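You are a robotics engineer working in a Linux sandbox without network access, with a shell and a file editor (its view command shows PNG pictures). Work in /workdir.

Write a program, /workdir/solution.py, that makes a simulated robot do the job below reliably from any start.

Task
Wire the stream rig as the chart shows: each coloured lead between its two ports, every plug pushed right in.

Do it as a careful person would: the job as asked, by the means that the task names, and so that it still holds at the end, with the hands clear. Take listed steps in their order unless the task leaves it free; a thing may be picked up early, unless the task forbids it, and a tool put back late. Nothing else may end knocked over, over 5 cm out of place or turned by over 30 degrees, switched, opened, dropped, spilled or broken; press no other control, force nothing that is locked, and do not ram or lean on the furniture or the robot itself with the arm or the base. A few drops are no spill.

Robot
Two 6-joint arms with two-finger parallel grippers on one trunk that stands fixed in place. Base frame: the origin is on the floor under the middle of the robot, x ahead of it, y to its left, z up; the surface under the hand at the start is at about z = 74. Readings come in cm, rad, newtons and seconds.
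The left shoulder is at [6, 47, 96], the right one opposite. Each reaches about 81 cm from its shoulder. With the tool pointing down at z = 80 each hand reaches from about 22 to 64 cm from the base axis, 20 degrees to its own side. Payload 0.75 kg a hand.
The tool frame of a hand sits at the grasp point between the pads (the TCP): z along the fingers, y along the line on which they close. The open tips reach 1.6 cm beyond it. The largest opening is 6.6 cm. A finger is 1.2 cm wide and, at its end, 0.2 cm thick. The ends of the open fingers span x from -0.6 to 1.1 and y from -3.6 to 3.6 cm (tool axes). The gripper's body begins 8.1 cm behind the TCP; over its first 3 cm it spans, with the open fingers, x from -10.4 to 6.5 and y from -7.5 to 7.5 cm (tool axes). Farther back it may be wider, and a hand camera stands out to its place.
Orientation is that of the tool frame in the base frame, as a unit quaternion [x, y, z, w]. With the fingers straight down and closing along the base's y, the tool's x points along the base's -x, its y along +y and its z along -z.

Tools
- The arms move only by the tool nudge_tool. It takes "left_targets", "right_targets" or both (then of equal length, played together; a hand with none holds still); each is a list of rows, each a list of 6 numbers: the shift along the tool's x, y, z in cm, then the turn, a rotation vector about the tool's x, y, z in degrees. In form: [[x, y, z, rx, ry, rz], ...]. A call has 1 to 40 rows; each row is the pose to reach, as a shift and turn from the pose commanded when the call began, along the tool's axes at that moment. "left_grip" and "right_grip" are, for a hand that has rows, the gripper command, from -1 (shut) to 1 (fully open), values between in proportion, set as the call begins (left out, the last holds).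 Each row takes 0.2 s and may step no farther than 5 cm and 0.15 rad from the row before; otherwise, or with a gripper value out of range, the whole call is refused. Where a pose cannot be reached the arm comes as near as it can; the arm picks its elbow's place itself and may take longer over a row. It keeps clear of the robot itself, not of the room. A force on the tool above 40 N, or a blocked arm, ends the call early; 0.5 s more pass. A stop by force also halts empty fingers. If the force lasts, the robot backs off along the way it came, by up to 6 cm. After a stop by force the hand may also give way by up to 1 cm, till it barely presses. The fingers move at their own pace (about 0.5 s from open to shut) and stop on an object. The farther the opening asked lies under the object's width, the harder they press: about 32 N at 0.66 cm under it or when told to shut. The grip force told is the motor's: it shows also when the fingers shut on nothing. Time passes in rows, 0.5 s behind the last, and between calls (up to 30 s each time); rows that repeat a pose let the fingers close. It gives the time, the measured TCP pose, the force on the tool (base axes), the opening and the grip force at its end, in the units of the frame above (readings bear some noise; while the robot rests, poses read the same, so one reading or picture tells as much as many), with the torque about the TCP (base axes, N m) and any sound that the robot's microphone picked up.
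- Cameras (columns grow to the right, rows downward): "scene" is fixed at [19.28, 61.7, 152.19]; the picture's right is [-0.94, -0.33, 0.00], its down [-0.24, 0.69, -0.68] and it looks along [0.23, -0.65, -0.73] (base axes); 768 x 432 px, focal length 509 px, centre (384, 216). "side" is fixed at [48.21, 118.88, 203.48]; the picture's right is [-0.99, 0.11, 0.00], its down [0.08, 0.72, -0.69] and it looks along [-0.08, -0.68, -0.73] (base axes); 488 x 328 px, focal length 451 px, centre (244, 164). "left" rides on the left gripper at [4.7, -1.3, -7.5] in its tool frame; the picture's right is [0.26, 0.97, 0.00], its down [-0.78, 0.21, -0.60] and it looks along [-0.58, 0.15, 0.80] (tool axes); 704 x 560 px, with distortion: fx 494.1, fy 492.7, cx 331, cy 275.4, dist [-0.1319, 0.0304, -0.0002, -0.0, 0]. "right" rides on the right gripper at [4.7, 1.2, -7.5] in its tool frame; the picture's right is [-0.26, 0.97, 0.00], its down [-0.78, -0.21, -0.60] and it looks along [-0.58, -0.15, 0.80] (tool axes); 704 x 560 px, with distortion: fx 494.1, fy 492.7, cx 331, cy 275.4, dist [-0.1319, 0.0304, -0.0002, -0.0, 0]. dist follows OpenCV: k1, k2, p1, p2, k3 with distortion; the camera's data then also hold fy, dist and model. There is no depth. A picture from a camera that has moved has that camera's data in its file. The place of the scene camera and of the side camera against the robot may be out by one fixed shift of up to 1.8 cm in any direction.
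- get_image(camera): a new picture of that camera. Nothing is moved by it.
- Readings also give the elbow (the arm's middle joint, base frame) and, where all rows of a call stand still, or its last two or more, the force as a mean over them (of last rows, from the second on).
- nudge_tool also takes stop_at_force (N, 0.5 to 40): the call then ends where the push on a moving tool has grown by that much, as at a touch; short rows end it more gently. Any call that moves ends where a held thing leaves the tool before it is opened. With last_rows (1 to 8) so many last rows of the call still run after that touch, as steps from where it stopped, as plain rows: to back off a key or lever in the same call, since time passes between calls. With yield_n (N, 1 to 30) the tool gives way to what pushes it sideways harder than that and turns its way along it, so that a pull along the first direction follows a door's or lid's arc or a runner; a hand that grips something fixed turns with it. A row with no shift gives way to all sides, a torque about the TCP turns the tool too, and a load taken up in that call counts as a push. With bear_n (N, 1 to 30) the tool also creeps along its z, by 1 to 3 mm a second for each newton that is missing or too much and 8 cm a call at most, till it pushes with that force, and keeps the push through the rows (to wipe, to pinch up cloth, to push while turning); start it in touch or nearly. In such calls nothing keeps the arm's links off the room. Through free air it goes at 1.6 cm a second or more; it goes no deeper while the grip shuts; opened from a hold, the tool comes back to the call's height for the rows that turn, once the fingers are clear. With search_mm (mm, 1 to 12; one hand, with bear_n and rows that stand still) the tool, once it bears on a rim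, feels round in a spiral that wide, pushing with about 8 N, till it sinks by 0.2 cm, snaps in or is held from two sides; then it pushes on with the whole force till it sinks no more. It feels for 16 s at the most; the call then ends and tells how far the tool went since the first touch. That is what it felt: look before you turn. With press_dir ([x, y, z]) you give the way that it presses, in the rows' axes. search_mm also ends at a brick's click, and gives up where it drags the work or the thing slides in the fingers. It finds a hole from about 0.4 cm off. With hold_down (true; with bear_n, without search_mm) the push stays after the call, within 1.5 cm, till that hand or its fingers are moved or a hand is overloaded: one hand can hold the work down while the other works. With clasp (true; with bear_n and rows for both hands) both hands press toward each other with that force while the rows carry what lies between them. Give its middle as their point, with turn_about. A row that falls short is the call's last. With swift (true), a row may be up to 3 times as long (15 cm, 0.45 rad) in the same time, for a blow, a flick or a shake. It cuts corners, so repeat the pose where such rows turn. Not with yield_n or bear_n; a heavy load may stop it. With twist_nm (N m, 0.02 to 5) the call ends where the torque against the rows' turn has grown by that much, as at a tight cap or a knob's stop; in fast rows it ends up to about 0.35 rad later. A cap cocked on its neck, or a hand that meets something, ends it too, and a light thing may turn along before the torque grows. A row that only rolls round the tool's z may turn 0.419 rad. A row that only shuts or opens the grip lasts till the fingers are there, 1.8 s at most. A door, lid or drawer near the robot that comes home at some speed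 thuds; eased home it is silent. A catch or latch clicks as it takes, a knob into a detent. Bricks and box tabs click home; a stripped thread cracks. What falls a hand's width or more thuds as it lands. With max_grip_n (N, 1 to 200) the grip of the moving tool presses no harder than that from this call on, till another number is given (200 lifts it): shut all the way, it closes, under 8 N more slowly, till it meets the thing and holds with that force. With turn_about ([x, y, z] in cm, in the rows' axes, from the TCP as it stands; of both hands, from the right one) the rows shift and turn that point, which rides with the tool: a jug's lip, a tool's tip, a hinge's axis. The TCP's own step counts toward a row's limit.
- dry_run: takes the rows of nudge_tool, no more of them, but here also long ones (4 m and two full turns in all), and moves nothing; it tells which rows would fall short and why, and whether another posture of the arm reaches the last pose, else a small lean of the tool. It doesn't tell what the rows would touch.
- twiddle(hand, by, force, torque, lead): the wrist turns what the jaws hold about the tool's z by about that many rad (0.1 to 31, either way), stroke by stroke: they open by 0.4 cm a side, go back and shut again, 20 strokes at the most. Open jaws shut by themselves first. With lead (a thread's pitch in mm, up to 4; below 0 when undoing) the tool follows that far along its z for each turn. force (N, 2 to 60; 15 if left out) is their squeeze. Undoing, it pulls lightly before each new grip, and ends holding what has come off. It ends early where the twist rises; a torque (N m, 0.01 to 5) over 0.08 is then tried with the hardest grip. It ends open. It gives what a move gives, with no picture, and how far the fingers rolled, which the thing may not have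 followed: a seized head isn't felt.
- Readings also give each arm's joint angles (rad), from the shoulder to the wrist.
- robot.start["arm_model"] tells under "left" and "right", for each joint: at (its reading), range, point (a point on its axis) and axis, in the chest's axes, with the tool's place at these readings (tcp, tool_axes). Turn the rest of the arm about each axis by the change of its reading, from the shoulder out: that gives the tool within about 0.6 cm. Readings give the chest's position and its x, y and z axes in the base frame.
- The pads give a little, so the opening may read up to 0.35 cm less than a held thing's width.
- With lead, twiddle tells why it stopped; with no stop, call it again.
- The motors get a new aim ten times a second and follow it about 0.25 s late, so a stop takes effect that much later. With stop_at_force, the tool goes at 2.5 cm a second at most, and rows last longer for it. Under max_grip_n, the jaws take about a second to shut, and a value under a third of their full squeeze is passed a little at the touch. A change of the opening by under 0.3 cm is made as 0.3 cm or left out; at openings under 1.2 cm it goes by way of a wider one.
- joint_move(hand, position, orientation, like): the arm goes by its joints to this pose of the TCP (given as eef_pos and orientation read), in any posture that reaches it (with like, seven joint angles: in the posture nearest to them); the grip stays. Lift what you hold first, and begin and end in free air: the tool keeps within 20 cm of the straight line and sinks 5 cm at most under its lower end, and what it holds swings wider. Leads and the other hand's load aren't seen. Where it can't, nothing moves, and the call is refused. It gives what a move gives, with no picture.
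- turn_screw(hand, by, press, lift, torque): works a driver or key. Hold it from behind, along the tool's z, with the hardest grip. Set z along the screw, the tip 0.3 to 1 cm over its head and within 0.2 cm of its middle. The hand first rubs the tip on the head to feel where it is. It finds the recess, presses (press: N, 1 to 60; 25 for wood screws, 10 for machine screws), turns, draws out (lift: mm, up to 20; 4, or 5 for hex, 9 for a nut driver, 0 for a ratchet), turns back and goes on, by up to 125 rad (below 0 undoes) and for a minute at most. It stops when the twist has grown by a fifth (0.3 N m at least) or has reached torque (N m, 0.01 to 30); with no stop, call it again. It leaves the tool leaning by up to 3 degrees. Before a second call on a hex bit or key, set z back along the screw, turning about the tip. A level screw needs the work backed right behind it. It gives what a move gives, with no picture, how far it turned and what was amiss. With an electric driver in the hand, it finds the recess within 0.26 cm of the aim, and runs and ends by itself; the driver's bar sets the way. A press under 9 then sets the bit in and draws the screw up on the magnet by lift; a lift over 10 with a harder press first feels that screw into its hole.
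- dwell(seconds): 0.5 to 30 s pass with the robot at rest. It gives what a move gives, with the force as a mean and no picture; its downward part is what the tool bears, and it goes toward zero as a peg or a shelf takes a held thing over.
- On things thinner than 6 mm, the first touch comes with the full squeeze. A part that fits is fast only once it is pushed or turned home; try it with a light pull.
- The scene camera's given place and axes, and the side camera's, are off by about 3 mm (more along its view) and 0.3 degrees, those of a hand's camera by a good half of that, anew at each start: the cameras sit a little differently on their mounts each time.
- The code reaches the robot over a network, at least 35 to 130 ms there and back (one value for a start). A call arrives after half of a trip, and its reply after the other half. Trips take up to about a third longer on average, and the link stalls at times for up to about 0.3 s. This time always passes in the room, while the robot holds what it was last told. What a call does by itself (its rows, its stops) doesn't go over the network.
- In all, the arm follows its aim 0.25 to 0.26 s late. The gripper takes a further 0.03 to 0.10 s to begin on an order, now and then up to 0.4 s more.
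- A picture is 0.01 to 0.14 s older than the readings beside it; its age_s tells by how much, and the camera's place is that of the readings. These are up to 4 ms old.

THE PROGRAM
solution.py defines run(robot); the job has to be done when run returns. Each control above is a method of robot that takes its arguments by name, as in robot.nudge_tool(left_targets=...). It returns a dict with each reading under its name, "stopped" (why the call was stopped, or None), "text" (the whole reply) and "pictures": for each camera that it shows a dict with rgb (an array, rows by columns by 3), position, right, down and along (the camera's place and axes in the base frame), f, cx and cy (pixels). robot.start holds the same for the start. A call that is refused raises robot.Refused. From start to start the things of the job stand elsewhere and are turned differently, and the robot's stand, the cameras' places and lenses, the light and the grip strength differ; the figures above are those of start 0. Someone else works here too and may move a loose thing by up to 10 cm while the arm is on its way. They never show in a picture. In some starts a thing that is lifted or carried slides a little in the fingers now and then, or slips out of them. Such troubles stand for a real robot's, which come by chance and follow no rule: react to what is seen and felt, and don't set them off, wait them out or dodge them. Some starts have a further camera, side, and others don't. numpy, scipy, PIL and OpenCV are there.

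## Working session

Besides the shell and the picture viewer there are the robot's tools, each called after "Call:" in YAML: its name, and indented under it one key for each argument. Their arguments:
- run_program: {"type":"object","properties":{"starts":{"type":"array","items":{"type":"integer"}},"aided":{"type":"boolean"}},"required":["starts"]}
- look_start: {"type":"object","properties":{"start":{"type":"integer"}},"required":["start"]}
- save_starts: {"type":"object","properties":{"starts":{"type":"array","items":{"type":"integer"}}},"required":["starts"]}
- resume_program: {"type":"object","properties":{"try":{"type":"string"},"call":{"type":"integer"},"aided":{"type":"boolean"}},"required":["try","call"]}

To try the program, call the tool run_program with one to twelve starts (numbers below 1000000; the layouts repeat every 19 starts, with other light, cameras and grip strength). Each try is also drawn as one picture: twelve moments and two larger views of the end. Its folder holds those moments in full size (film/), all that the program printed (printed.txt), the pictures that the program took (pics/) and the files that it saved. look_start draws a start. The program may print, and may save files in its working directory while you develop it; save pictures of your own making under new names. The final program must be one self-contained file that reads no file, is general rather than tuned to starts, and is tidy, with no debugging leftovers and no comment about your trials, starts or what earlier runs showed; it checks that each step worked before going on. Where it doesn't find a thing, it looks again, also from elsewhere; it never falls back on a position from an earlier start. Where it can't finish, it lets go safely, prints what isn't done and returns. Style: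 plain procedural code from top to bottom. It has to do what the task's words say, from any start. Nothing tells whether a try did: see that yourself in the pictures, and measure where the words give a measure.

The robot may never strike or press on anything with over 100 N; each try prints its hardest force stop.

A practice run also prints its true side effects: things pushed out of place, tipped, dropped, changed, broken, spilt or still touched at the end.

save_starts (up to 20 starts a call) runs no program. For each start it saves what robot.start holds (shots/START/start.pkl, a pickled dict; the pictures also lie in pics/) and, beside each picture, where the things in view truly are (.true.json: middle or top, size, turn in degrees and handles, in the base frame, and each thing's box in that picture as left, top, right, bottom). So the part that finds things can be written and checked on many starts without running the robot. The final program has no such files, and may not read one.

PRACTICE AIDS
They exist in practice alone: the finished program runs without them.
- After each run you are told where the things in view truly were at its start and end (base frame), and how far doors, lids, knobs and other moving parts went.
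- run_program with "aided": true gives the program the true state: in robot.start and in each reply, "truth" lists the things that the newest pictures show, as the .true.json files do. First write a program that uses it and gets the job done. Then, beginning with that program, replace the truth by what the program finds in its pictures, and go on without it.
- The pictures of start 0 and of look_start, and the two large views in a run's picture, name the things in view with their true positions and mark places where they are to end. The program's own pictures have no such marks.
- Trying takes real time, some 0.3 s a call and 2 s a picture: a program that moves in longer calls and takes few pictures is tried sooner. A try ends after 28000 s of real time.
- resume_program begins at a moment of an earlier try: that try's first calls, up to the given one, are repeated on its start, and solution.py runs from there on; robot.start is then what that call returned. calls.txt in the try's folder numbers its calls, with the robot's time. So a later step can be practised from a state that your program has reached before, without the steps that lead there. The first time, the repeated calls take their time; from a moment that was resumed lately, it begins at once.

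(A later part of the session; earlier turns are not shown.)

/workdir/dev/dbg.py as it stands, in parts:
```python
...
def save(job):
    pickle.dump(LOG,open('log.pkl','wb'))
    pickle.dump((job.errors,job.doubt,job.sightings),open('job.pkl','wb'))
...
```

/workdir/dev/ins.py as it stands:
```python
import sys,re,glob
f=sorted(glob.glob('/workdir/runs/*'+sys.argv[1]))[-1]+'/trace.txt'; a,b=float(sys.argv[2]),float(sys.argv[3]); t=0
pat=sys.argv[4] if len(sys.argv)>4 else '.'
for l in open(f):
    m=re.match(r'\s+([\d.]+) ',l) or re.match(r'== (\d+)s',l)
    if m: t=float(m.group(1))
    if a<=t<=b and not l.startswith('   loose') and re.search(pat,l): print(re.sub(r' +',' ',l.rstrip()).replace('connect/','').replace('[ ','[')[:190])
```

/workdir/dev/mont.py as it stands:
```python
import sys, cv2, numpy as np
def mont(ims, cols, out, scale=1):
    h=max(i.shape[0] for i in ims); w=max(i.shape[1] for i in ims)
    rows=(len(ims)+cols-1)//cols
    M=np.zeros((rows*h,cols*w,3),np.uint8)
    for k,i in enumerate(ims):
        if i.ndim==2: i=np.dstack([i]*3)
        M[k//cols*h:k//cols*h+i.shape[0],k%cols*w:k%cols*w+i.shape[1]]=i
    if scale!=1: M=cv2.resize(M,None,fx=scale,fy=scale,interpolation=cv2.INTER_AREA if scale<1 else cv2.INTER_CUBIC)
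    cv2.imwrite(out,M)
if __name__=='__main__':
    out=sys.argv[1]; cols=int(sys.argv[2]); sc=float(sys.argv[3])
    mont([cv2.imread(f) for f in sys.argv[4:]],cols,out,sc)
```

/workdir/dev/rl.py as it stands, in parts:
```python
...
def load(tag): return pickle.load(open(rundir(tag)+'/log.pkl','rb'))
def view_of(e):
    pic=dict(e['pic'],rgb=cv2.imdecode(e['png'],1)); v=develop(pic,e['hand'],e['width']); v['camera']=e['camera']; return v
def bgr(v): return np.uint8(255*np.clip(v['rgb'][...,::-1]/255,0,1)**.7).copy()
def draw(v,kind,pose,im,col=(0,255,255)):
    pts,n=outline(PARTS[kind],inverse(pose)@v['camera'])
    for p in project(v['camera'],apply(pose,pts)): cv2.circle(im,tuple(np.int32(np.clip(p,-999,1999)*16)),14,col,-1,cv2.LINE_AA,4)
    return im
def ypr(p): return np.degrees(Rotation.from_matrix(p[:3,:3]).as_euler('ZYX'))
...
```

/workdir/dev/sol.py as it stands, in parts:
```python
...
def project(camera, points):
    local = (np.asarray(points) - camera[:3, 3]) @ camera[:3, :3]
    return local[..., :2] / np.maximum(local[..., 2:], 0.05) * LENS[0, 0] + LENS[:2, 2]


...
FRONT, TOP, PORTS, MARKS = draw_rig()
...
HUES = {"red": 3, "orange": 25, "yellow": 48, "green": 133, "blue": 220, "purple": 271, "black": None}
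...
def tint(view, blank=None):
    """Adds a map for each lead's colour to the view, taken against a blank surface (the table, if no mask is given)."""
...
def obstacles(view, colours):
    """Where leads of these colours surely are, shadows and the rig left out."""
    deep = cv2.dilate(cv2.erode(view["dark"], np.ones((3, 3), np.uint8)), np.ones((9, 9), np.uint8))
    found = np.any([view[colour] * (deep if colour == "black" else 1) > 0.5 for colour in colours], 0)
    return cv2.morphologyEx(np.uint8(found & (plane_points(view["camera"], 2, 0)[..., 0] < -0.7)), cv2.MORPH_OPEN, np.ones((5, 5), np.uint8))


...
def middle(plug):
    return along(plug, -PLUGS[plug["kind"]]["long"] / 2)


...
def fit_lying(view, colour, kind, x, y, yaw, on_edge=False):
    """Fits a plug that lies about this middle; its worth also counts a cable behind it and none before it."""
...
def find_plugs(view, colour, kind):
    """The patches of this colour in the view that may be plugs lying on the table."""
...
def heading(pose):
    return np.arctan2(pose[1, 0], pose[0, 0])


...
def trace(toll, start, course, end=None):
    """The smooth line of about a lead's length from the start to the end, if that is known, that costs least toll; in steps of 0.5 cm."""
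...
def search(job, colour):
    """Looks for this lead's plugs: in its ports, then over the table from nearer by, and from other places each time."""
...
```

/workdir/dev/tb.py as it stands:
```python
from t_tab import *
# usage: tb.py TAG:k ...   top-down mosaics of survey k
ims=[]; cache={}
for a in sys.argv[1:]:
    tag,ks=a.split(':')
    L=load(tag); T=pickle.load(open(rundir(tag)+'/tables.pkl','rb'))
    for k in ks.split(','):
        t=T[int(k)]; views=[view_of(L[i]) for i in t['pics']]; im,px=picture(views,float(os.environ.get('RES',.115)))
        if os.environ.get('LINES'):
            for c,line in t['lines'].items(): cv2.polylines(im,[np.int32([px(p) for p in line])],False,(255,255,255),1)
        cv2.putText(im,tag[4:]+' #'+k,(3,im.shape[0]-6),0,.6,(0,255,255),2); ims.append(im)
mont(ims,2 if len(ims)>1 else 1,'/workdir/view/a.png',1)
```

View /workdir/view/a.png

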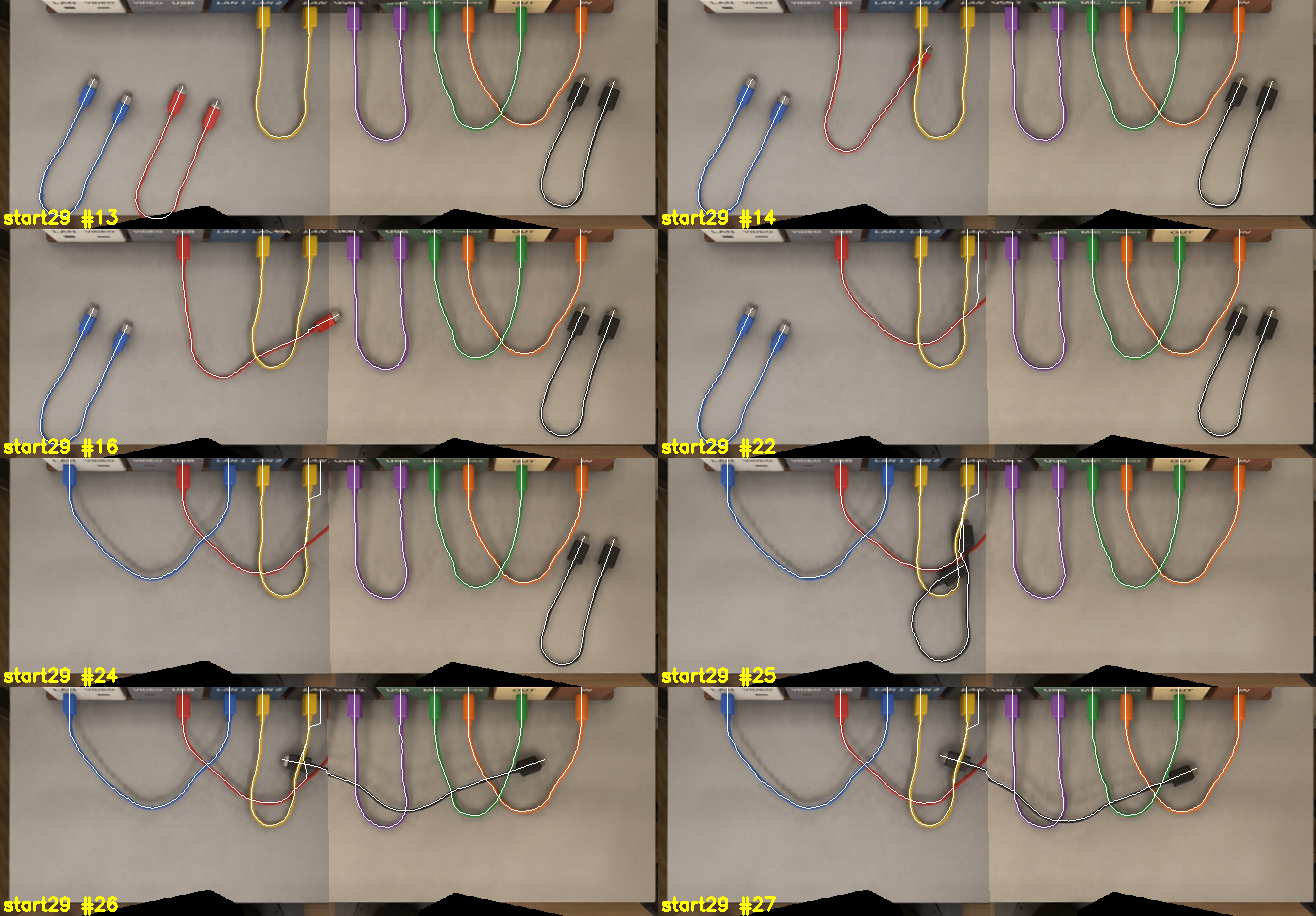

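```bash
cd /workdir/dev; python3 ins.py 029_start38 632 672 | cut -c1-130 | grep -v "travel/"; RES=.14 LINES=1 python3 tb.py 029_start38:16,17 029_start28:21,26 029_start34:24 029_start50:15,20,22; cp ../view/a.png ../view/b.png; python3 rl.py 029_start43 2 0.7 - 12 15
```

```text
 pic 55 l survey/look marks 49 True [-0.01 -0. -0.01]
 pic 56 r survey/look marks 49 True [-0. -0. -0.01]
 plan #16 | un K<P Y<R
 moves 13.8 Kl>30 Rr Kr Kl Pl Pr Bl>25 Gl Gr Br Bl Ol Or
== 632s carry black -26,-11>30
 pinch left [-25.88 -10.98 1.74] [-26. 30.18 2.74]
 642.0 l take_cable/settle/go [-26.13 -11.15 2.57] [-55. 0. 15.] F [-4. 10. 2.] w 2.38
 643.0 l take_cable/settle/go [-25.75 -10.76 2.09] [-55. 0. 15.] F [4. -13. -4.] w 2.38
 645.8 l carry/take_cable [-25.64 -11.12 2.24] [-55. -0. 16.] F [-1. 1. 2.] w 2.38
 646.8 l carry/take_cable/grip [-25.62 -11.13 2.24] [-55. -0. 16.] F [-2. 6. 1.] w 0.32
 648.2 l take_cable/swing/go [-24.19 -9.89 7.43] [-55. 0. 14.] F [1. -1. -4.] w 0.32
 650.0 l take_cable/swing/go [-20.19 -7.63 16.66] [-55. 9. 21.] F [4. -10. -1.] w 0.32
 651.8 l take_cable/swing/go [-16.25 -5.18 25.3 ] [-54. 19. 29.] F [0. -2. -4.] w 0.32
 656.0 l take_cable/swing/go [-13.71 30.2 25.66] [-88. 24. 17.] F [6. -2. -0.] w 0.32
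 657.5 l take_cable/swing/go [-9.24 30.11 20.92] [-89. 22. 15.] F [-4. 1. -1.] w 0.32
 659.0 l take_cable/swing/go [-14.58 30.07 17.1 ] [-89. 12. 15.] F [6. -3. -2.] w 0.32
 660.7 l take_cable/swing/go [-20.94 30.31 10.74] [-89. -0. 15.] F [0. 0. 2.] w 0.32
 662.2 l take_cable/swing/go [-26.01 30.15 2.8 ] [-89. -0. 15.] F [1. -0. 2.] w 0.32
 663.3 l take_cable/let_go/grip [-26.09 30.08 2.72] [-90. -0. 15.] F [1. 1. 3.] w 1.82
 664.6 l take_cable/let_go/go [-26.35 30.16 5.91] [-89. 1. 15.] F [4. -1. -5.] w 1.82
 pic 57 l survey/look marks 48 True [-0.02 -0.01 0.01]
 pic 58 r survey/look marks 49 True [-0. -0.01 -0.01]
 plan #17 | un Y<R
 moves 19.0 Pl>-6 Rr Gl Gr Ol Or Br Bl Pl>-34 Kl>27 Pl>-7 Pl Pr Kr Kl
== 672s carry purple -25,33>-6
 pinch left [-25.21 33.23 1.56] [-25.99 -5.59 2.56]
```

View /workdir/view/b.png

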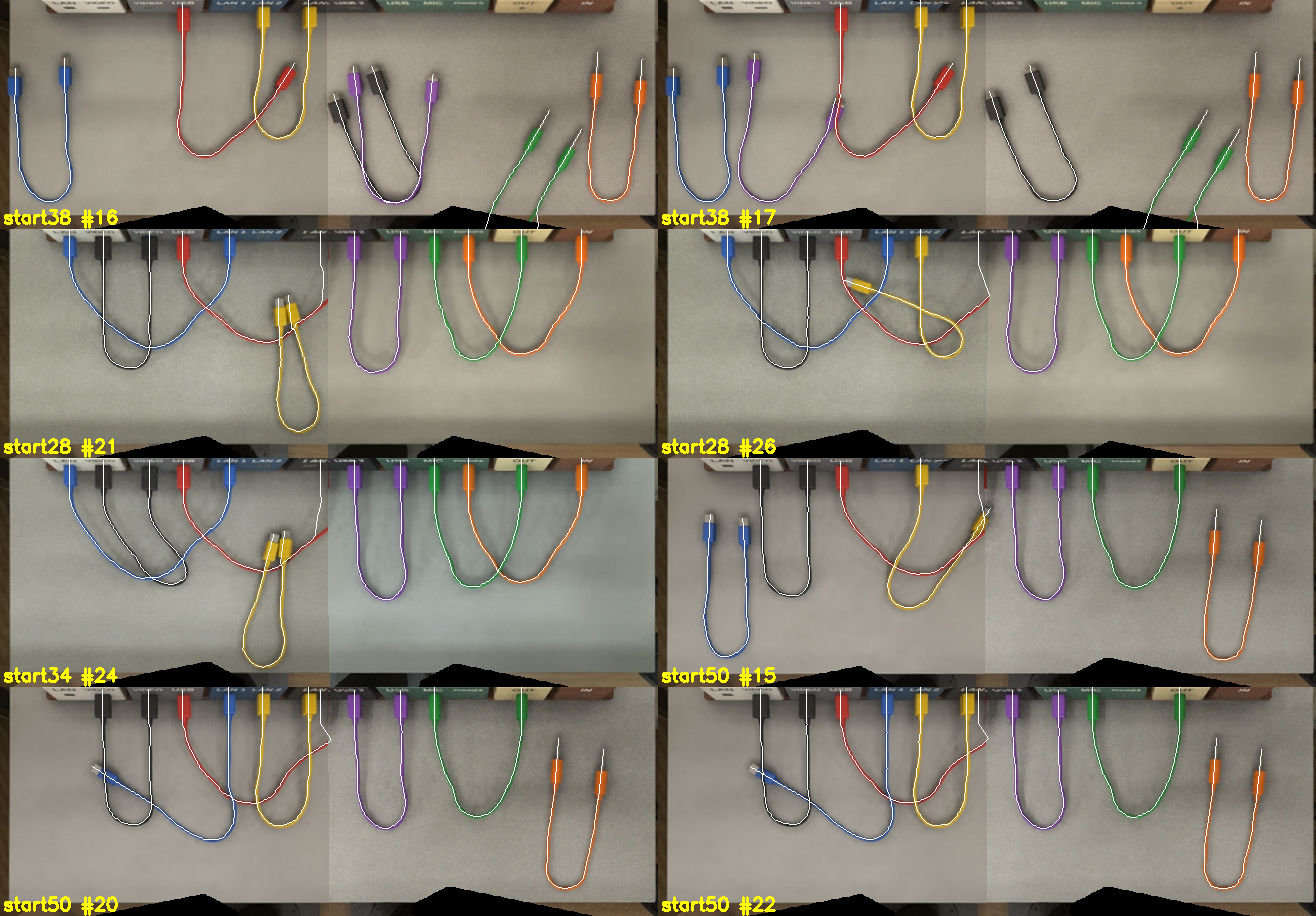

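View /workdir/view/a.png

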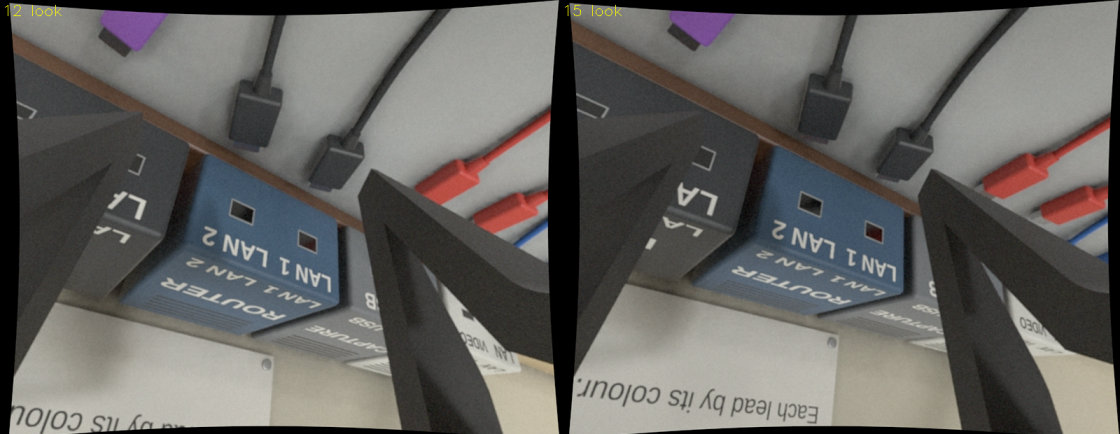

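```bash
cd /workdir; for s in 25 28 29 34 50; do echo "# $s"; python3 - $s <<'E'
import sys,re
L=open(f'runs/029_start{sys.argv[1]}/trace.txt').read().split('\n')
n=0
for i,l in enumerate(L):
    if 'not gripped' in l:
        j=i
        while not L[j].startswith('   again'): j-=1
        pic=[x for x in L[j-4:j] if 'pic' in x][-1].split()[1]
        out=[]
        for x in L[j:i]:
            m=re.match(r'\s+([\d.]+) ([lr]) (\S+) \[(.*?)\] \[(.*?)\] F \[(.*?)\] w (\S+)(.*)',x)
            if m:
                if 'let_go' not in m[3]: out.append('z%.1f F%d w%s%s'%(float(m[4].split()[2]),float(m[6].split()[2]),m[7],'S'*('stop' in m[8])))
            else: out.append(re.sub(' +',' ',x.strip()))
        print(pic,' | '.join(out)); n+=1
        if n>5: break
E
done; cd dev; python3 - <<'E'
from rl import *
ims=[]
for tag,ks in (('029_start25',[100]),('029_start28',[97,100,103,118]),('029_start29',[73]),('029_start34',[69,108,111]),('029_start50',[76,79,98])):
    L=load(tag)
    for k in ks:
        e=L[k]; v=view_of(e); im=bgr(v)
        for kind,pose,m in e['fits']: draw(v,kind,pose,im)
        c=np.int32(project(v['camera'],e['fits'][-1][1][:3,3])); im=np.pad(im,((200,200),(200,200),(0,0)))[c[1]+30:c[1]+330,c[0]+40:c[0]+360].copy()
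        cv2.putText(im,tag[-2:]+':%d'%k,(3,16),0,.5,(0,255,255),1); ims.append(im)
mont(ims,4,'/workdir/view/a.png',1)
E
```

```text
# 25
100 again Yl(-10.2,5.4,-4;0.93) z 0.73 [-4. 0. -2.] | overlay 100 0.0,0.0 0.0 | take left 15 [0.3 0.3] 0.2 | z7.0 F2 w0.0 | z3.5 F3 w0.0 | z3.3 F2 w0.0 | z3.2 F-3 w0.0 | z3.3 F-3 w0.0 | z3.3 F0 w2.1 | z3.0 F19 w2.16
# 28
97 again Yl(-10.1,7.0,3;0.88) z 0.7 [ 3. 0. -0.] | take left 20 [0.7 0.3] 0.2 | z4.1 F3 w2.52 | z4.0 F2 w2.52 | z3.8 F-3 w2.52 | z3.8 F-4 w2.52 | z3.2 F11 w2.47
100 again Yr(-10.1,7.1,4;0.84) z 0.71 [ 4. 0. -0.] | take right 15 [0.7 0.3] 0.2 | z3.9 F2 w2.57 | z3.1 F7 w2.52
103 again Yr(-10.3,7.5,0;0.99) z 0.72 [ 0. 1. -1.] | take right 15 [0.7 0.3] 0.6 | z4.3 F2 w2.57 | z4.3 F-3 w2.57 | z4.0 F-3 w2.57 | z4.3 F-5 w2.57 | z3.2 F7 w2.57 | z3.2 F14 w2.57
118 again Yr(-5.8,17.6,70;0.74) z 0.71 [70. 0. -0.] | overlay 118 0.8,0.3 3.1 | take right 35 [0.7 0.7] 0.2 | z6.9 F2 w0.0 | z3.4 F5 w0.0 | z3.4 F-1 w0.0 | z3.3 F-2 w0.0 | z3.3 F-2 w2.86 | z3.2 F12 w2.84
# 29
73 again Rr(-6.4,9.4,-35;0.90) z 0.56 [-35. -0. 0.] | overlay 73 -0.4,1.0 3.1 | take left 20 [0.7 0.7] 0.2 | z6.6 F1 w0.0 | z3.2 F4 w0.0 | z2.7 F2 w0.0 | z3.1 F2 w0.0 | z2.9 F1 w0.0 | z2.9 F2 w3.08 | z2.9 F10 w3.06
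180 again Rr(-9.4,2.8,11E;0.83) z 0.94 [ 11. 1. 105.] | take right 25 [0.7 0.7] 0.2 | z4.8 F2 w3.1 | z4.2 F-4 w3.1 | z4.2 F-4 w3.1 | z4.3 F-5 w3.1 | z3.1 F2 w3.1 | z2.3 F2 w3.1 | z2.3 F1 w0.99
183 again Rr(-9.5,2.6,10E;0.91) z 0.95 [ 10. 1. 105.] | take right 20 [0.7 0.7] 0.6 | z5.0 F2 w3.1 | z4.8 F2 w3.1 | z2.8 F3 w3.1 | z2.6 F3 w0.99
188 again Rr(-15.5,3.0,5;0.60) z 0.49 [ 5. -2. -1.] | take right 25 [0.7 0.7] 0.2 | z4.5 F2 w3.08 | z3.6 F-4 w3.08 | z3.9 F-3 w3.08 | z2.6 F2 w3.08 | z1.9 F5 w3.08 | z2.0 F4 w0.99
191 again Rr(-16.1,2.8,2E;0.91) z 0.95 [ 2. 2. 104.] | take right 15 [0.7 0.7] 0.6 | z4.7 F2 w3.1 | z4.9 F2 w3.1 | z4.4 F1 w3.1 | z4.7 F1 w3.1 | z3.2 F2 w3.1 | z2.8 F2 w3.1 | z2.7 F2 w0.99
196 again Rr(-12.9,7.3,49E;0.78) z 0.93 [ 49. 2. 104.] | overlay 196 False 2.1 | take right 25 [0.7 0.7] 0.2 | z5.0 F2 w3.08 | z4.1 F-3 w3.08 | z4.2 F-4 w3.08 | z4.4 F-4 w3.08 | z3.4 F5 w3.06
# 34
69 again Bl(-6.0,23.5,31;0.99) z 0.69 [31. -0. 1.] | overlay 69 0.0,0.0 0.0 | take left 15 [0.3 0.3] 0.2 | z6.9 F2 w0.0 | z3.3 F2 w0.0 | z3.3 F-4 w0.0 | z3.3 F-4 w0.0 | z3.4 F-4 w0.0 | z3.4 F0 w2.08 | z3.2 F21 w2.21
108 again Yl(-10.9,8.3,-14;0.99) z 0.68 [-14. 0. -1.] | take left 20 [0.7 0.3] 0.2 | z4.2 F2 w2.46 | z4.0 F2 w2.46 | z3.8 F-3 w2.46 | z3.8 F-4 w2.46 | z3.2 F11 w2.5
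111 again Yr(-10.9,8.2,-15;0.88) z 0.69 [-15. 0. 0.] | take right 15 [0.7 0.3] 0.2 | z3.9 F1 w2.53 | z3.7 F-3 w2.53 | z3.8 F-4 w2.53 | z3.2 F11 w2.56
114 again Yl(-10.9,8.2,-15;0.87) z 0.69 [-15. -0. 0.] | take left 15 [0.7 0.3] 0.6 | z4.7 F2 w2.56 | z4.2 F1 w2.56 | z4.1 F-4 w2.56 | z4.3 F-4 w2.56 | z3.1 F8 w2.53 | z3.1 F12 w2.5
117 again Yr(-10.9,8.1,-18;0.99) z 0.7 [-18. 0. -0.] | take right 15 [0.7 0.3] 0.6 | z4.4 F2 w2.56 | z4.2 F2 w2.56 | z2.9 F8 w2.56 | z2.8 F10 w2.5
# 50
76 again Yr(-7.0,1.0,-31;0.79) z 0.69 [-31. -0. 1.] | overlay 76 0.0,0.7 3.1 | take left 15 [0.7 0.7] 0.2 | z6.6 F1 w0.0 | z3.5 F3 w0.0 | z3.2 F4 w0.0 | z3.4 F2 w0.0 | z3.3 F-2 w0.0 | z3.3 F0 w2.88 | z3.2 F18 w2.82
79 again Yr(-7.0,0.2,-35;0.97) z 0.71 [-35. -0. 1.] | overlay 79 0.0,-0.7 0.0 | take left 15 [0.7 0.7] 0.6 | z6.8 F1 w0.0 | z3.1 F2 w0.0 | z3.0 F-4 w0.0 | z3.1 F-4 w0.0 | z3.2 F-4 w0.0 | z3.3 F-5 w2.87 | z3.2 F6 w2.88 | z3.2 F12 w2.89
98 again Bl(-10.4,31.0,58;0.97) z 0.73 [58. -0. 0.] | overlay 98 -0.3,-0.3 3.1 | take left 15 [0.3 0.3] 0.2 | z7.0 F2 w0.0 | z3.4 F3 w0.0 | z3.4 F-2 w0.0 | z3.4 F-3 w2.1 | z3.0 F25 w2.17
101 again Bl(-10.1,30.7,59;0.94) z 0.7 [59. -0. 0.] | overlay 101 -0.6,-0.2 3.1 | take left 10 [0.3 0.3] 0.6 | z6.5 F2 w0.0 | z3.4 F2 w0.0 | z3.1 F2 w0.0 | z3.3 F2 w0.0 | z3.3 F2 w2.1 | z3.0 F18 w2.16 | z3.0 F25 w2.13
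```

View /workdir/view/a.png

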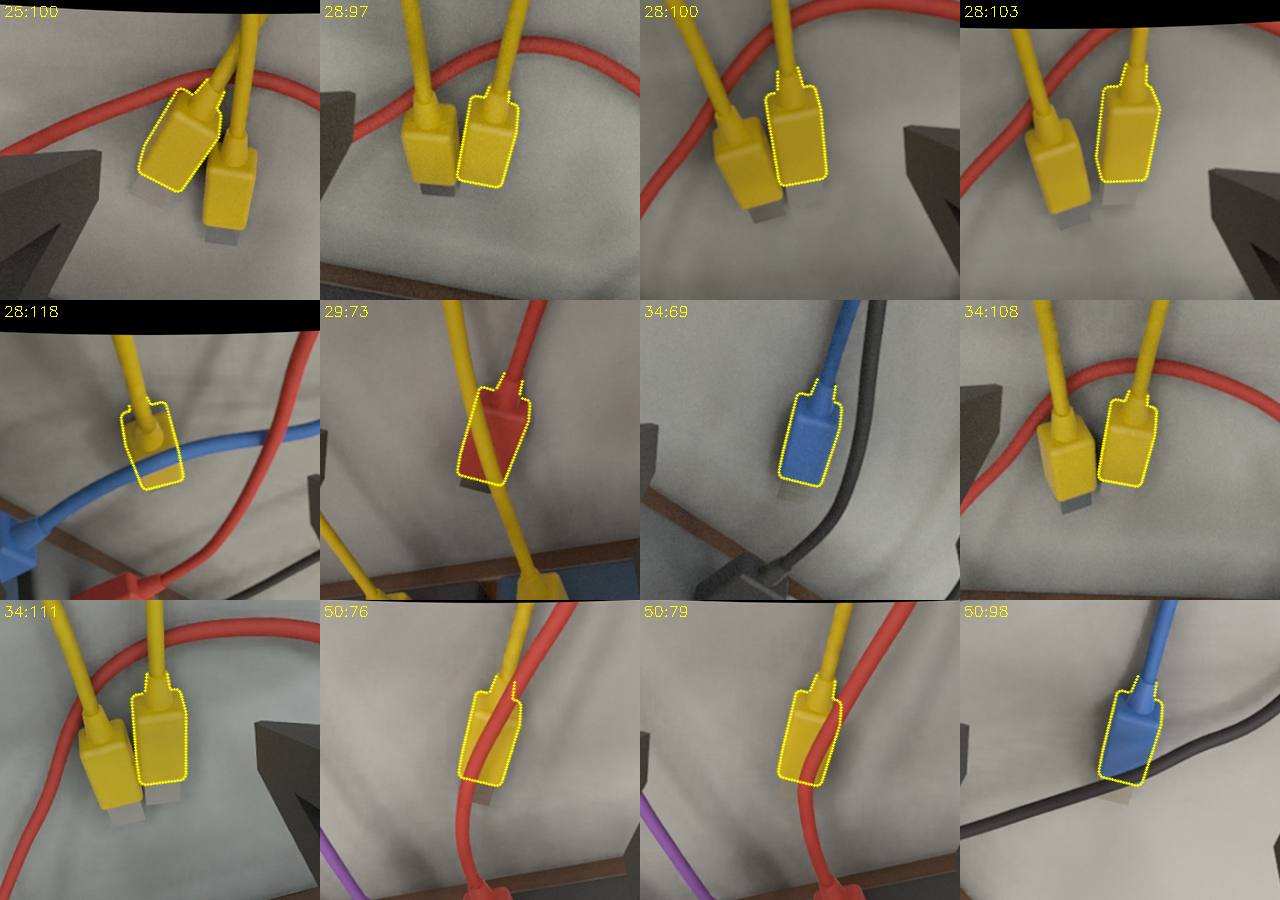

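```bash
cd /workdir; for d in runs/029_*; do echo $d $(tail -1 $d/trace.txt | sed 's/.*gaps//; s/np.float64//g; s/[(){}]//g; s/[0-9]*: //g'); done; cat runs/029_start28/printed.txt | tail; cd dev; python3 - <<'E'
from rl import *
L=load('029_start43'); e=L[12]; v=tint(view_of(e))
for f in find_plugs(v,'black','VIDEO')+[fit_lying(v,'black','VIDEO',-3,8.3,np.radians(22))]: print(middle(f),ypr(f['pose']),f['match'],f['seen'],f['worth'])
ims=[np.uint8(255*np.clip(v['black'],0,1))[...,None].repeat(3,2)]
for tag,k in (('029_start34',69),('029_start25',100),('029_start50',98)):
    e=load(tag)[k]; v=tint(view_of(e)); im=bgr(v); c=e['fits'][-1]
    col={69:'blue',100:'yellow',98:'blue'}[k]
    o=obstacles(v,set(HUES)-{col}); im[o>0]=(im[o>0]*.4+[150,0,150]); ims.append(im)
mont(ims,2,'/workdir/view/a.png',.7)
E
```

```text
runs/029_start25 0.03, 0.09, 0.1, 0.02, 0.02, 0.02, -0.01, 0.04, -0.0, 0.02, -0.0, -0.0, -0.01, -0.02
runs/029_start26 0.06, 0.05, -0.03, -0.04, -0.03, -0.03
runs/029_start27 0.13, -0.02, -0.02, 0.04, 0.02, -0.0, 0.06, 0.07, 0.02, 0.11, -0.02, -0.02, -0.03, -0.02
runs/029_start28 0.11, -0.02, -0.01, 0.12, 0.05, 0.04, -0.01, 0.04, 0.02, 0.03, 0.07, -0.03, -0.02, -0.02
runs/029_start29 0.09, -0.02, 0.02, 0.0, 0.09, 0.03, 0.01, 0.01, -0.03, 0.0, 0.04, 0.02
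runs/029_start30 0.01, -0.0, -0.01, 0.06, 0.07, -0.01, 0.0, 0.07, 0.03, 0.1, -0.01, -0.01, -0.04, -0.05
runs/029_start34 0.01, -0.0, -0.02, 0.05, 0.01, -0.02, 0.01, 0.06, 0.05, 0.05, 0.09, -0.02, -0.0, -0.01
runs/029_start36 0.0, 0.0, 0.03, 0.02, 0.0, 0.06, 0.0, 0.06, -0.03, -0.04, -0.05, -0.05
runs/029_start38 0.01, 0.07, -0.01, 0.07, 0.01, 0.01, 0.01, 0.08, 0.02, 0.07, -0.02, -0.03, -0.03, -0.01
runs/029_start40 0.06, 0.11, 0.08, 0.02, -0.01, -0.02, 0.01, 0.05, 0.02, 0.05, -0.03, -0.03, -0.03, -0.04
runs/029_start43 0.01, 0.04, -0.02, 0.07, 0.04, 0.0, 0.0, 0.06, 0.0, 0.03, -0.02, -0.03, -0.04, -0.02
runs/029_start50 0.05, -0.0, -0.01, 0.15, 0.03, 0.0, -0.0, 0.09, 0.07, 0.07, 0.03, -0.04, -0.04, -0.04
Every plug was seen to be home in its port.
real 1330s cpu 110s pics 137 rss 316
[-2.04  8.75  0.59] [21.47  0.    0.31] 0.375 0.9565217391304348 0.2678304687142372
[-2.95  8.37  0.58] [21.84 -0.15 -0.29] 0.6021505376344086 1.0 0.3934478690867783
[-1.92 13.81  0.6 ] [1.33 0.66 0.76] 0.34408602150537637 1.0 0.23722931774713663
[-3.14 13.56  0.64] [26.2  -0.13 -0.41] 0.4222222222222222 1.0 0.3185647828711404
[-2.94  8.38  0.58] [21.95 -0.09  0.06] 0.6021505376344086 1.0 0.39441175069860235
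```

View /workdir/view/a.png

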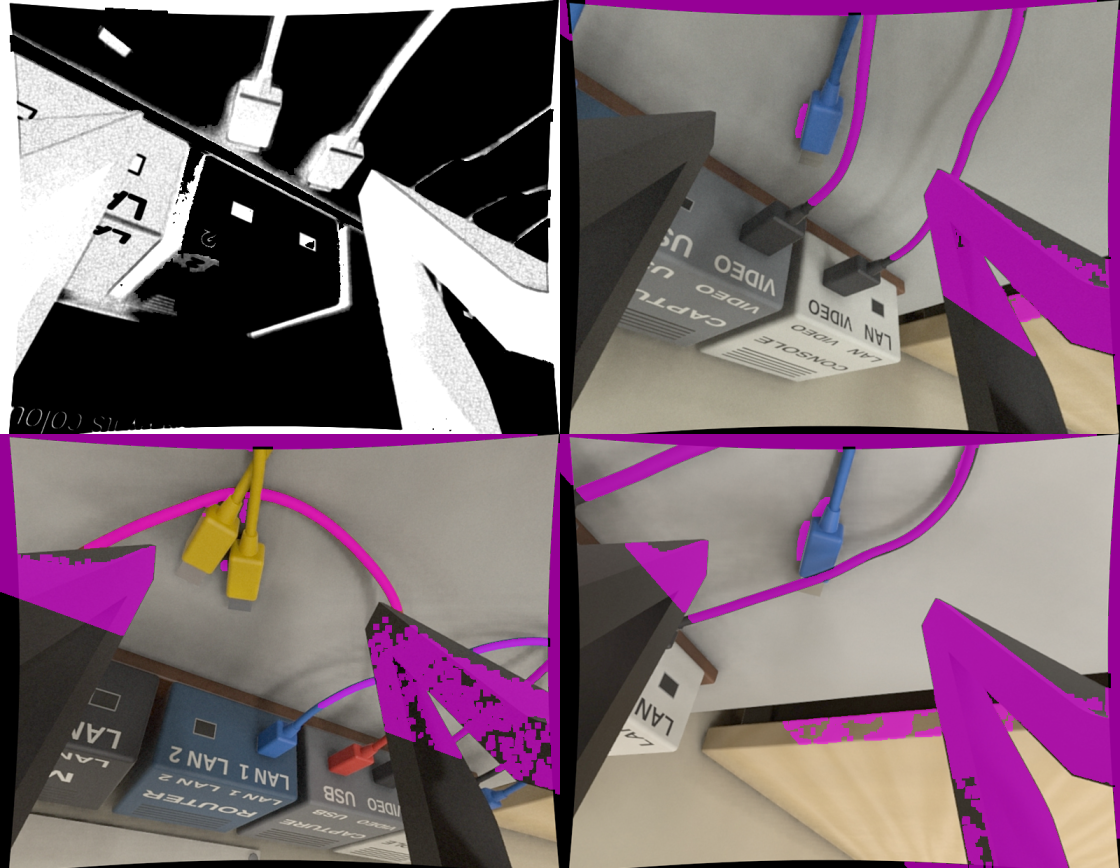

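```bash
cd /workdir; python3 - <<'E'
import re,glob
for d in sorted(glob.glob('runs/02[4-9]_*')):
    try: L=open(d+'/trace.txt').read().split('\n')
    except: continue
    for i,l in enumerate(L):
        if 'push_again' in l and l.startswith('=='):
            j=i+1
            while j<len(L) and not L[j].startswith('== ') and not L[j].startswith('   plan'): j+=1
            seg=L[i:j]; p=l.split()[3]
            g=[x.split()[4] for x in seg if x.startswith('   gap near') and x.split()[3]==p]
            print(d[5:],l[3:40],'gaps',g,[x.strip() for x in seg if 'shove' in x and x.startswith('   shove')],[re.search('heard: [\w, ]+',x)[0] for x in seg if 'heard' in x], 'take' if any(x.startswith('   take') for x in seg) else '')
E
grep -h "heard" runs/029_*/trace.txt | sed 's/.*heard/heard/; s/|.*//' | sort | uniq -c
```

```text
027_start22 880s push_again 10 0.1674070010745898 gaps ['0.17', '-0.0'] ['shove 10 JACK True'] ['heard: snap '] take
027_start24 1028s push_again 5 0.2514259926266415 gaps ['0.25', '0.01'] ['shove 5 LAN False'] [] take
029_start27 1067s push_again 4 0.2448619953099611 gaps ['0.25', '0.02'] ['shove 4 LAN False'] [] take
029_start34 1161s push_again 2 0.2819379578741026 gaps ['0.28', '-0.02'] ['shove 2 VIDEO False'] [] take
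029_start40 1186s push_again 5 0.1926544302248864 gaps ['0.17', '-0.02'] ['shove 5 LAN True'] ['heard: snap '] take
029_start43 666s push_again 4 0.15904321426725068 gaps ['0.15', '0.18'] ['shove 4 LAN True'] ['heard: snap '] take
029_start43 678s push_again 4 0.18199803399807185 gaps ['0.18', '0.07'] ['shove 4 LAN False'] [] take
      6 heard: pop
    162 heard: snap 
      1 heard: thud 
      1 heard: thud, thud<stdin>:11: SyntaxWarning: invalid escape sequence '\w'
```

```bash
cd /workdir/dev; cat > t_mate.py <<'E'
import re,glob,sys,pickle,numpy as np
sys.path.insert(0,'.')
from sol import *
R=[]
for d in sorted(glob.glob('/workdir/runs/02[5-9]_*')+glob.glob('/workdir/runs/03*')):
    try: T=pickle.load(open(d+'/tables.pkl','rb'))
    except Exception as e: continue
    for k,(a,b) in enumerate(zip(T,T[1:])):
        new=set(b['gaps'])-set(a['gaps'])
        if len(new)!=1: continue
        port=new.pop(); A={p['port']:p for p in a['plugs']}; B={p['port']:p for p in b['plugs']}
        if port not in A: continue
        m=[q for q in A if q!=port and A[q]['colour']==A[port]['colour']]
        if not m or m[0] in a['gaps'] or m[0] not in B or 'lost' in B[m[0]] or 'lost' in A[m[0]] : continue
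        m=m[0]; end=1 if port<m else -1; home=PORTS[port]['y']
        p,q,r=middle(A[port]),middle(A[m]),middle(B[m])
        R.append([p[0],(home-p[1])*end,-heading(A[port]['pose'])*end,q[0],(home-q[1])*end,-heading(A[m]['pose'])*end,r[0],(home-r[1])*end,-heading(B[m]['pose'])*end,A[m]['kind']=='JACK'])
R=np.array(R); np.save('mate.npy',R); print(len(R))
px,out,ph,qx,span,qh,rx,rs,rh,jack=R.T
rest=np.clip(span,6,16.5); ahead=np.minimum(qx-.45*(px+1.4),np.minimum(-3,np.sqrt(225-(rest-2)**2)-16)); yaw=np.clip(.075*rest-.045*ahead-.35,0,1.05)
print('old err x',np.mean(rx-ahead).round(1),np.std(rx-ahead).round(1),'span',np.mean(rs-rest).round(1),np.std(rs-rest).round(1),'yaw',np.degrees([np.mean(rh-yaw),np.std(rh-yaw)]).round(0))
o=np.argsort(span)
for i in o[::max(1,len(o)//45)]: print('p x%.0f out%.0f h%.0f | mate x%.0f span%.1f h%.0f -> x%.1f span%.1f h%.0f'%(px[i],out[i],ph[i]*57.3,qx[i],span[i],qh[i]*57.3,rx[i],rs[i],rh[i]*57.3),'J'*int(jack[i]))
E
python3 t_mate.py
```

```text
138
old err x -0.8 2.3 span -0.2 2.6 yaw [-5. 24.]
p x-8 out-6 h55 | mate x-13 span-4.4 h-17 -> x-13.3 span-4.4 h-17 
p x-10 out-0 h10 | mate x-10 span3.1 h3 -> x-3.2 span5.2 h8 
p x-10 out1 h8 | mate x-10 span3.6 h-7 -> x-9.9 span3.7 h-6 
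p x-10 out-1 h-30 | mate x-8 span3.8 h-30 -> x-2.9 span4.6 h4 
p x-10 out0 h-14 | mate x-10 span3.9 h22 -> x-5.5 span5.2 h52 
p x-21 out-1 h-8 | mate x-20 span4.1 h-8 -> x-6.7 span9.0 h31 J
p x-9 out-1 h-0 | mate x-9 span4.3 h-1 -> x-4.0 span6.7 h14 
p x-4 out-0 h-25 | mate x-2 span4.6 h-23 -> x-2.5 span4.2 h-10 
p x-7 out0 h-26 | mate x-5 span4.9 h-26 -> x-3.0 span5.2 h7 
p x-5 out1 h23 | mate x-7 span5.7 h23 -> x-4.9 span7.1 h19 
p x-11 out1 h26 | mate x-14 span6.0 h26 -> x-9.7 span10.4 h48 
p x-10 out0 h7 | mate x-10 span6.3 h5 -> x-6.9 span8.9 h34 
p x-9 out0 h0 | mate x-10 span6.5 h3 -> x-6.1 span8.7 h26 
p x-10 out0 h2 | mate x-10 span6.8 h7 -> x-7.2 span9.1 h33 
p x-9 out1 h-1 | mate x-10 span7.3 h-2 -> x-7.0 span9.3 h30 
p x-9 out1 h15 | mate x-11 span7.5 h9 -> x-10.0 span9.5 h41 
p x-11 out1 h-2 | mate x-9 span7.9 h-1 -> x-6.8 span8.8 h29 
p x-10 out2 h2 | mate x-11 span8.1 h5 -> x-8.5 span7.5 h33 
p x-10 out2 h-2 | mate x-8 span8.7 h-1 -> x-7.3 span9.3 h31 
p x-10 out4 h0 | mate x-9 span9.2 h-4 -> x-7.5 span9.9 h35 
p x-10 out3 h-2 | mate x-9 span10.3 h3 -> x-8.5 span10.5 h36 
p x-10 out4 h-4 | mate x-9 span11.1 h-1 -> x-8.1 span11.2 h38 
p x-11 out7 h2 | mate x-11 span11.3 h-7 -> x-9.9 span11.0 h45 J
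p x-9 out6 h10 | mate x-10 span11.6 h9 -> x-9.2 span11.2 h45 
p x-11 out8 h-16 | mate x-11 span11.8 h24 -> x-10.8 span8.2 h96 J
p x-8 out0 h1 | mate x-13 span12.4 h46 -> x-12.6 span12.5 h61 J
p x-9 out5 h-0 | mate x-11 span12.6 h6 -> x-9.8 span12.5 h45 
p x-10 out7 h-2 | mate x-10 span13.1 h1 -> x-9.2 span12.4 h42 
p x-8 out8 h14 | mate x-10 span13.2 h13 -> x-8.8 span12.6 h46 
p x-11 out7 h4 | mate x-10 span13.3 h6 -> x-10.3 span13.2 h30 
p x-13 out12 h-0 | mate x-13 span14.0 h-15 -> x-10.8 span13.1 h63 J
p x-14 out13 h-11 | mate x-13 span14.2 h-24 -> x-10.4 span13.0 h61 J
p x-4 out9 h-8 | mate x-4 span14.6 h-8 -> x-5.8 span11.5 h32 
p x-9 out8 h4 | mate x-11 span14.7 h6 -> x-9.6 span13.9 h51 
p x-9 out7 h-0 | mate x-10 span15.0 h13 -> x-9.8 span14.7 h39 
p x-12 out10 h-6 | mate x-12 span15.2 h-7 -> x-10.4 span12.8 h52 J
p x-11 out9 h0 | mate x-11 span15.5 h-0 -> x-10.2 span14.2 h55 J
p x-11 out5 h-13 | mate x-10 span16.1 h-2 -> x-10.1 span16.6 h38 
p x-2 out12 h1 | mate x-2 span16.7 h-0 -> x-7.0 span11.9 h40 
p x-11 out11 h-12 | mate x-11 span16.8 h-14 -> x-11.7 span10.8 h46 
p x-17 out13 h30 | mate x-20 span17.9 h30 -> x-18.1 span15.5 h91 J
p x-10 out12 h5 | mate x-11 span18.3 h6 -> x-12.4 span13.1 h61 J
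p x-3 out15 h4 | mate x-5 span20.4 h7 -> x-9.2 span13.2 h47 
p x-14 out16 h12 | mate x-15 span20.7 h13 -> x-16.4 span14.5 h82 J
p x-9 out12 h25 | mate x-13 span22.1 h47 -> x-11.3 span21.3 h103 
p x-14 out16 h9 | mate x-15 span24.8 h-8 -> x-11.4 span13.1 h64 
```

```bash
cd /workdir/dev; python3 - <<'E'
import numpy as np
from scipy.optimize import least_squares
np.set_printoptions(precision=3,suppress=True)
R=np.load('mate.npy'); R=R[(R[:,4]>2)&(abs(R[:,5])<.8)]
px,out,ph,qx,span,qh,rx,rs,rh,jack=R.T; one=np.ones(len(R)); print(len(R))
def fit(y,*c):
    A=np.array(c).T; w=least_squares(lambda w:A@w-y,np.zeros(len(c)),loss='soft_l1',f_scale=.3*y.std()).x; e=A@w-y; print(w,'mad %.2f sd %.2f'%(np.median(abs(e)),e.std())); return A@w
for cap in (14,15,16,18): fit(rs,one,np.minimum(span,cap))
s=fit(rs,one,np.minimum(span,15),qh); fit(rs,one,np.minimum(span,15),ph,qh,qx); fit(rs,one,np.minimum(span,15),qx)
fit(rx,one,s,qx); x=fit(rx,one,span,qx);fit(rx,one,np.minimum(span,15),qx); fit(rx,one,span,qx,qh,px)
fit(rh,one,s,x); fit(rh,one,span,qx); fit(rh,one,span,qx,jack)
E
```

```text
133
[2.926 0.794] mad 0.90 sd 2.19
[3.186 0.751] mad 0.70 sd 2.12
[3.362 0.724] mad 0.64 sd 2.06
[3.738 0.676] mad 0.64 sd 2.02
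[3.233 0.744 0.559] mad 0.64 sd 2.13
[ 1.619  0.713  1.597 -0.738 -0.189] mad 0.74 sd 2.03
[ 1.43   0.727 -0.194] mad 0.67 sd 2.07
[ 4.299 -0.598  0.606] mad 0.81 sd 1.52
[ 1.653 -0.336  0.63 ] mad 0.73 sd 1.54
[ 2.413 -0.442  0.615] mad 0.80 sd 1.54
[ 1.462 -0.345  0.517 -2.194  0.075] mad 0.71 sd 1.44
[-0.317  0.027 -0.082] mad 0.08 sd 0.24
[-0.349  0.039 -0.059] mad 0.09 sd 0.25
[-0.31   0.038 -0.054  0.075] mad 0.08 sd 0.24
```

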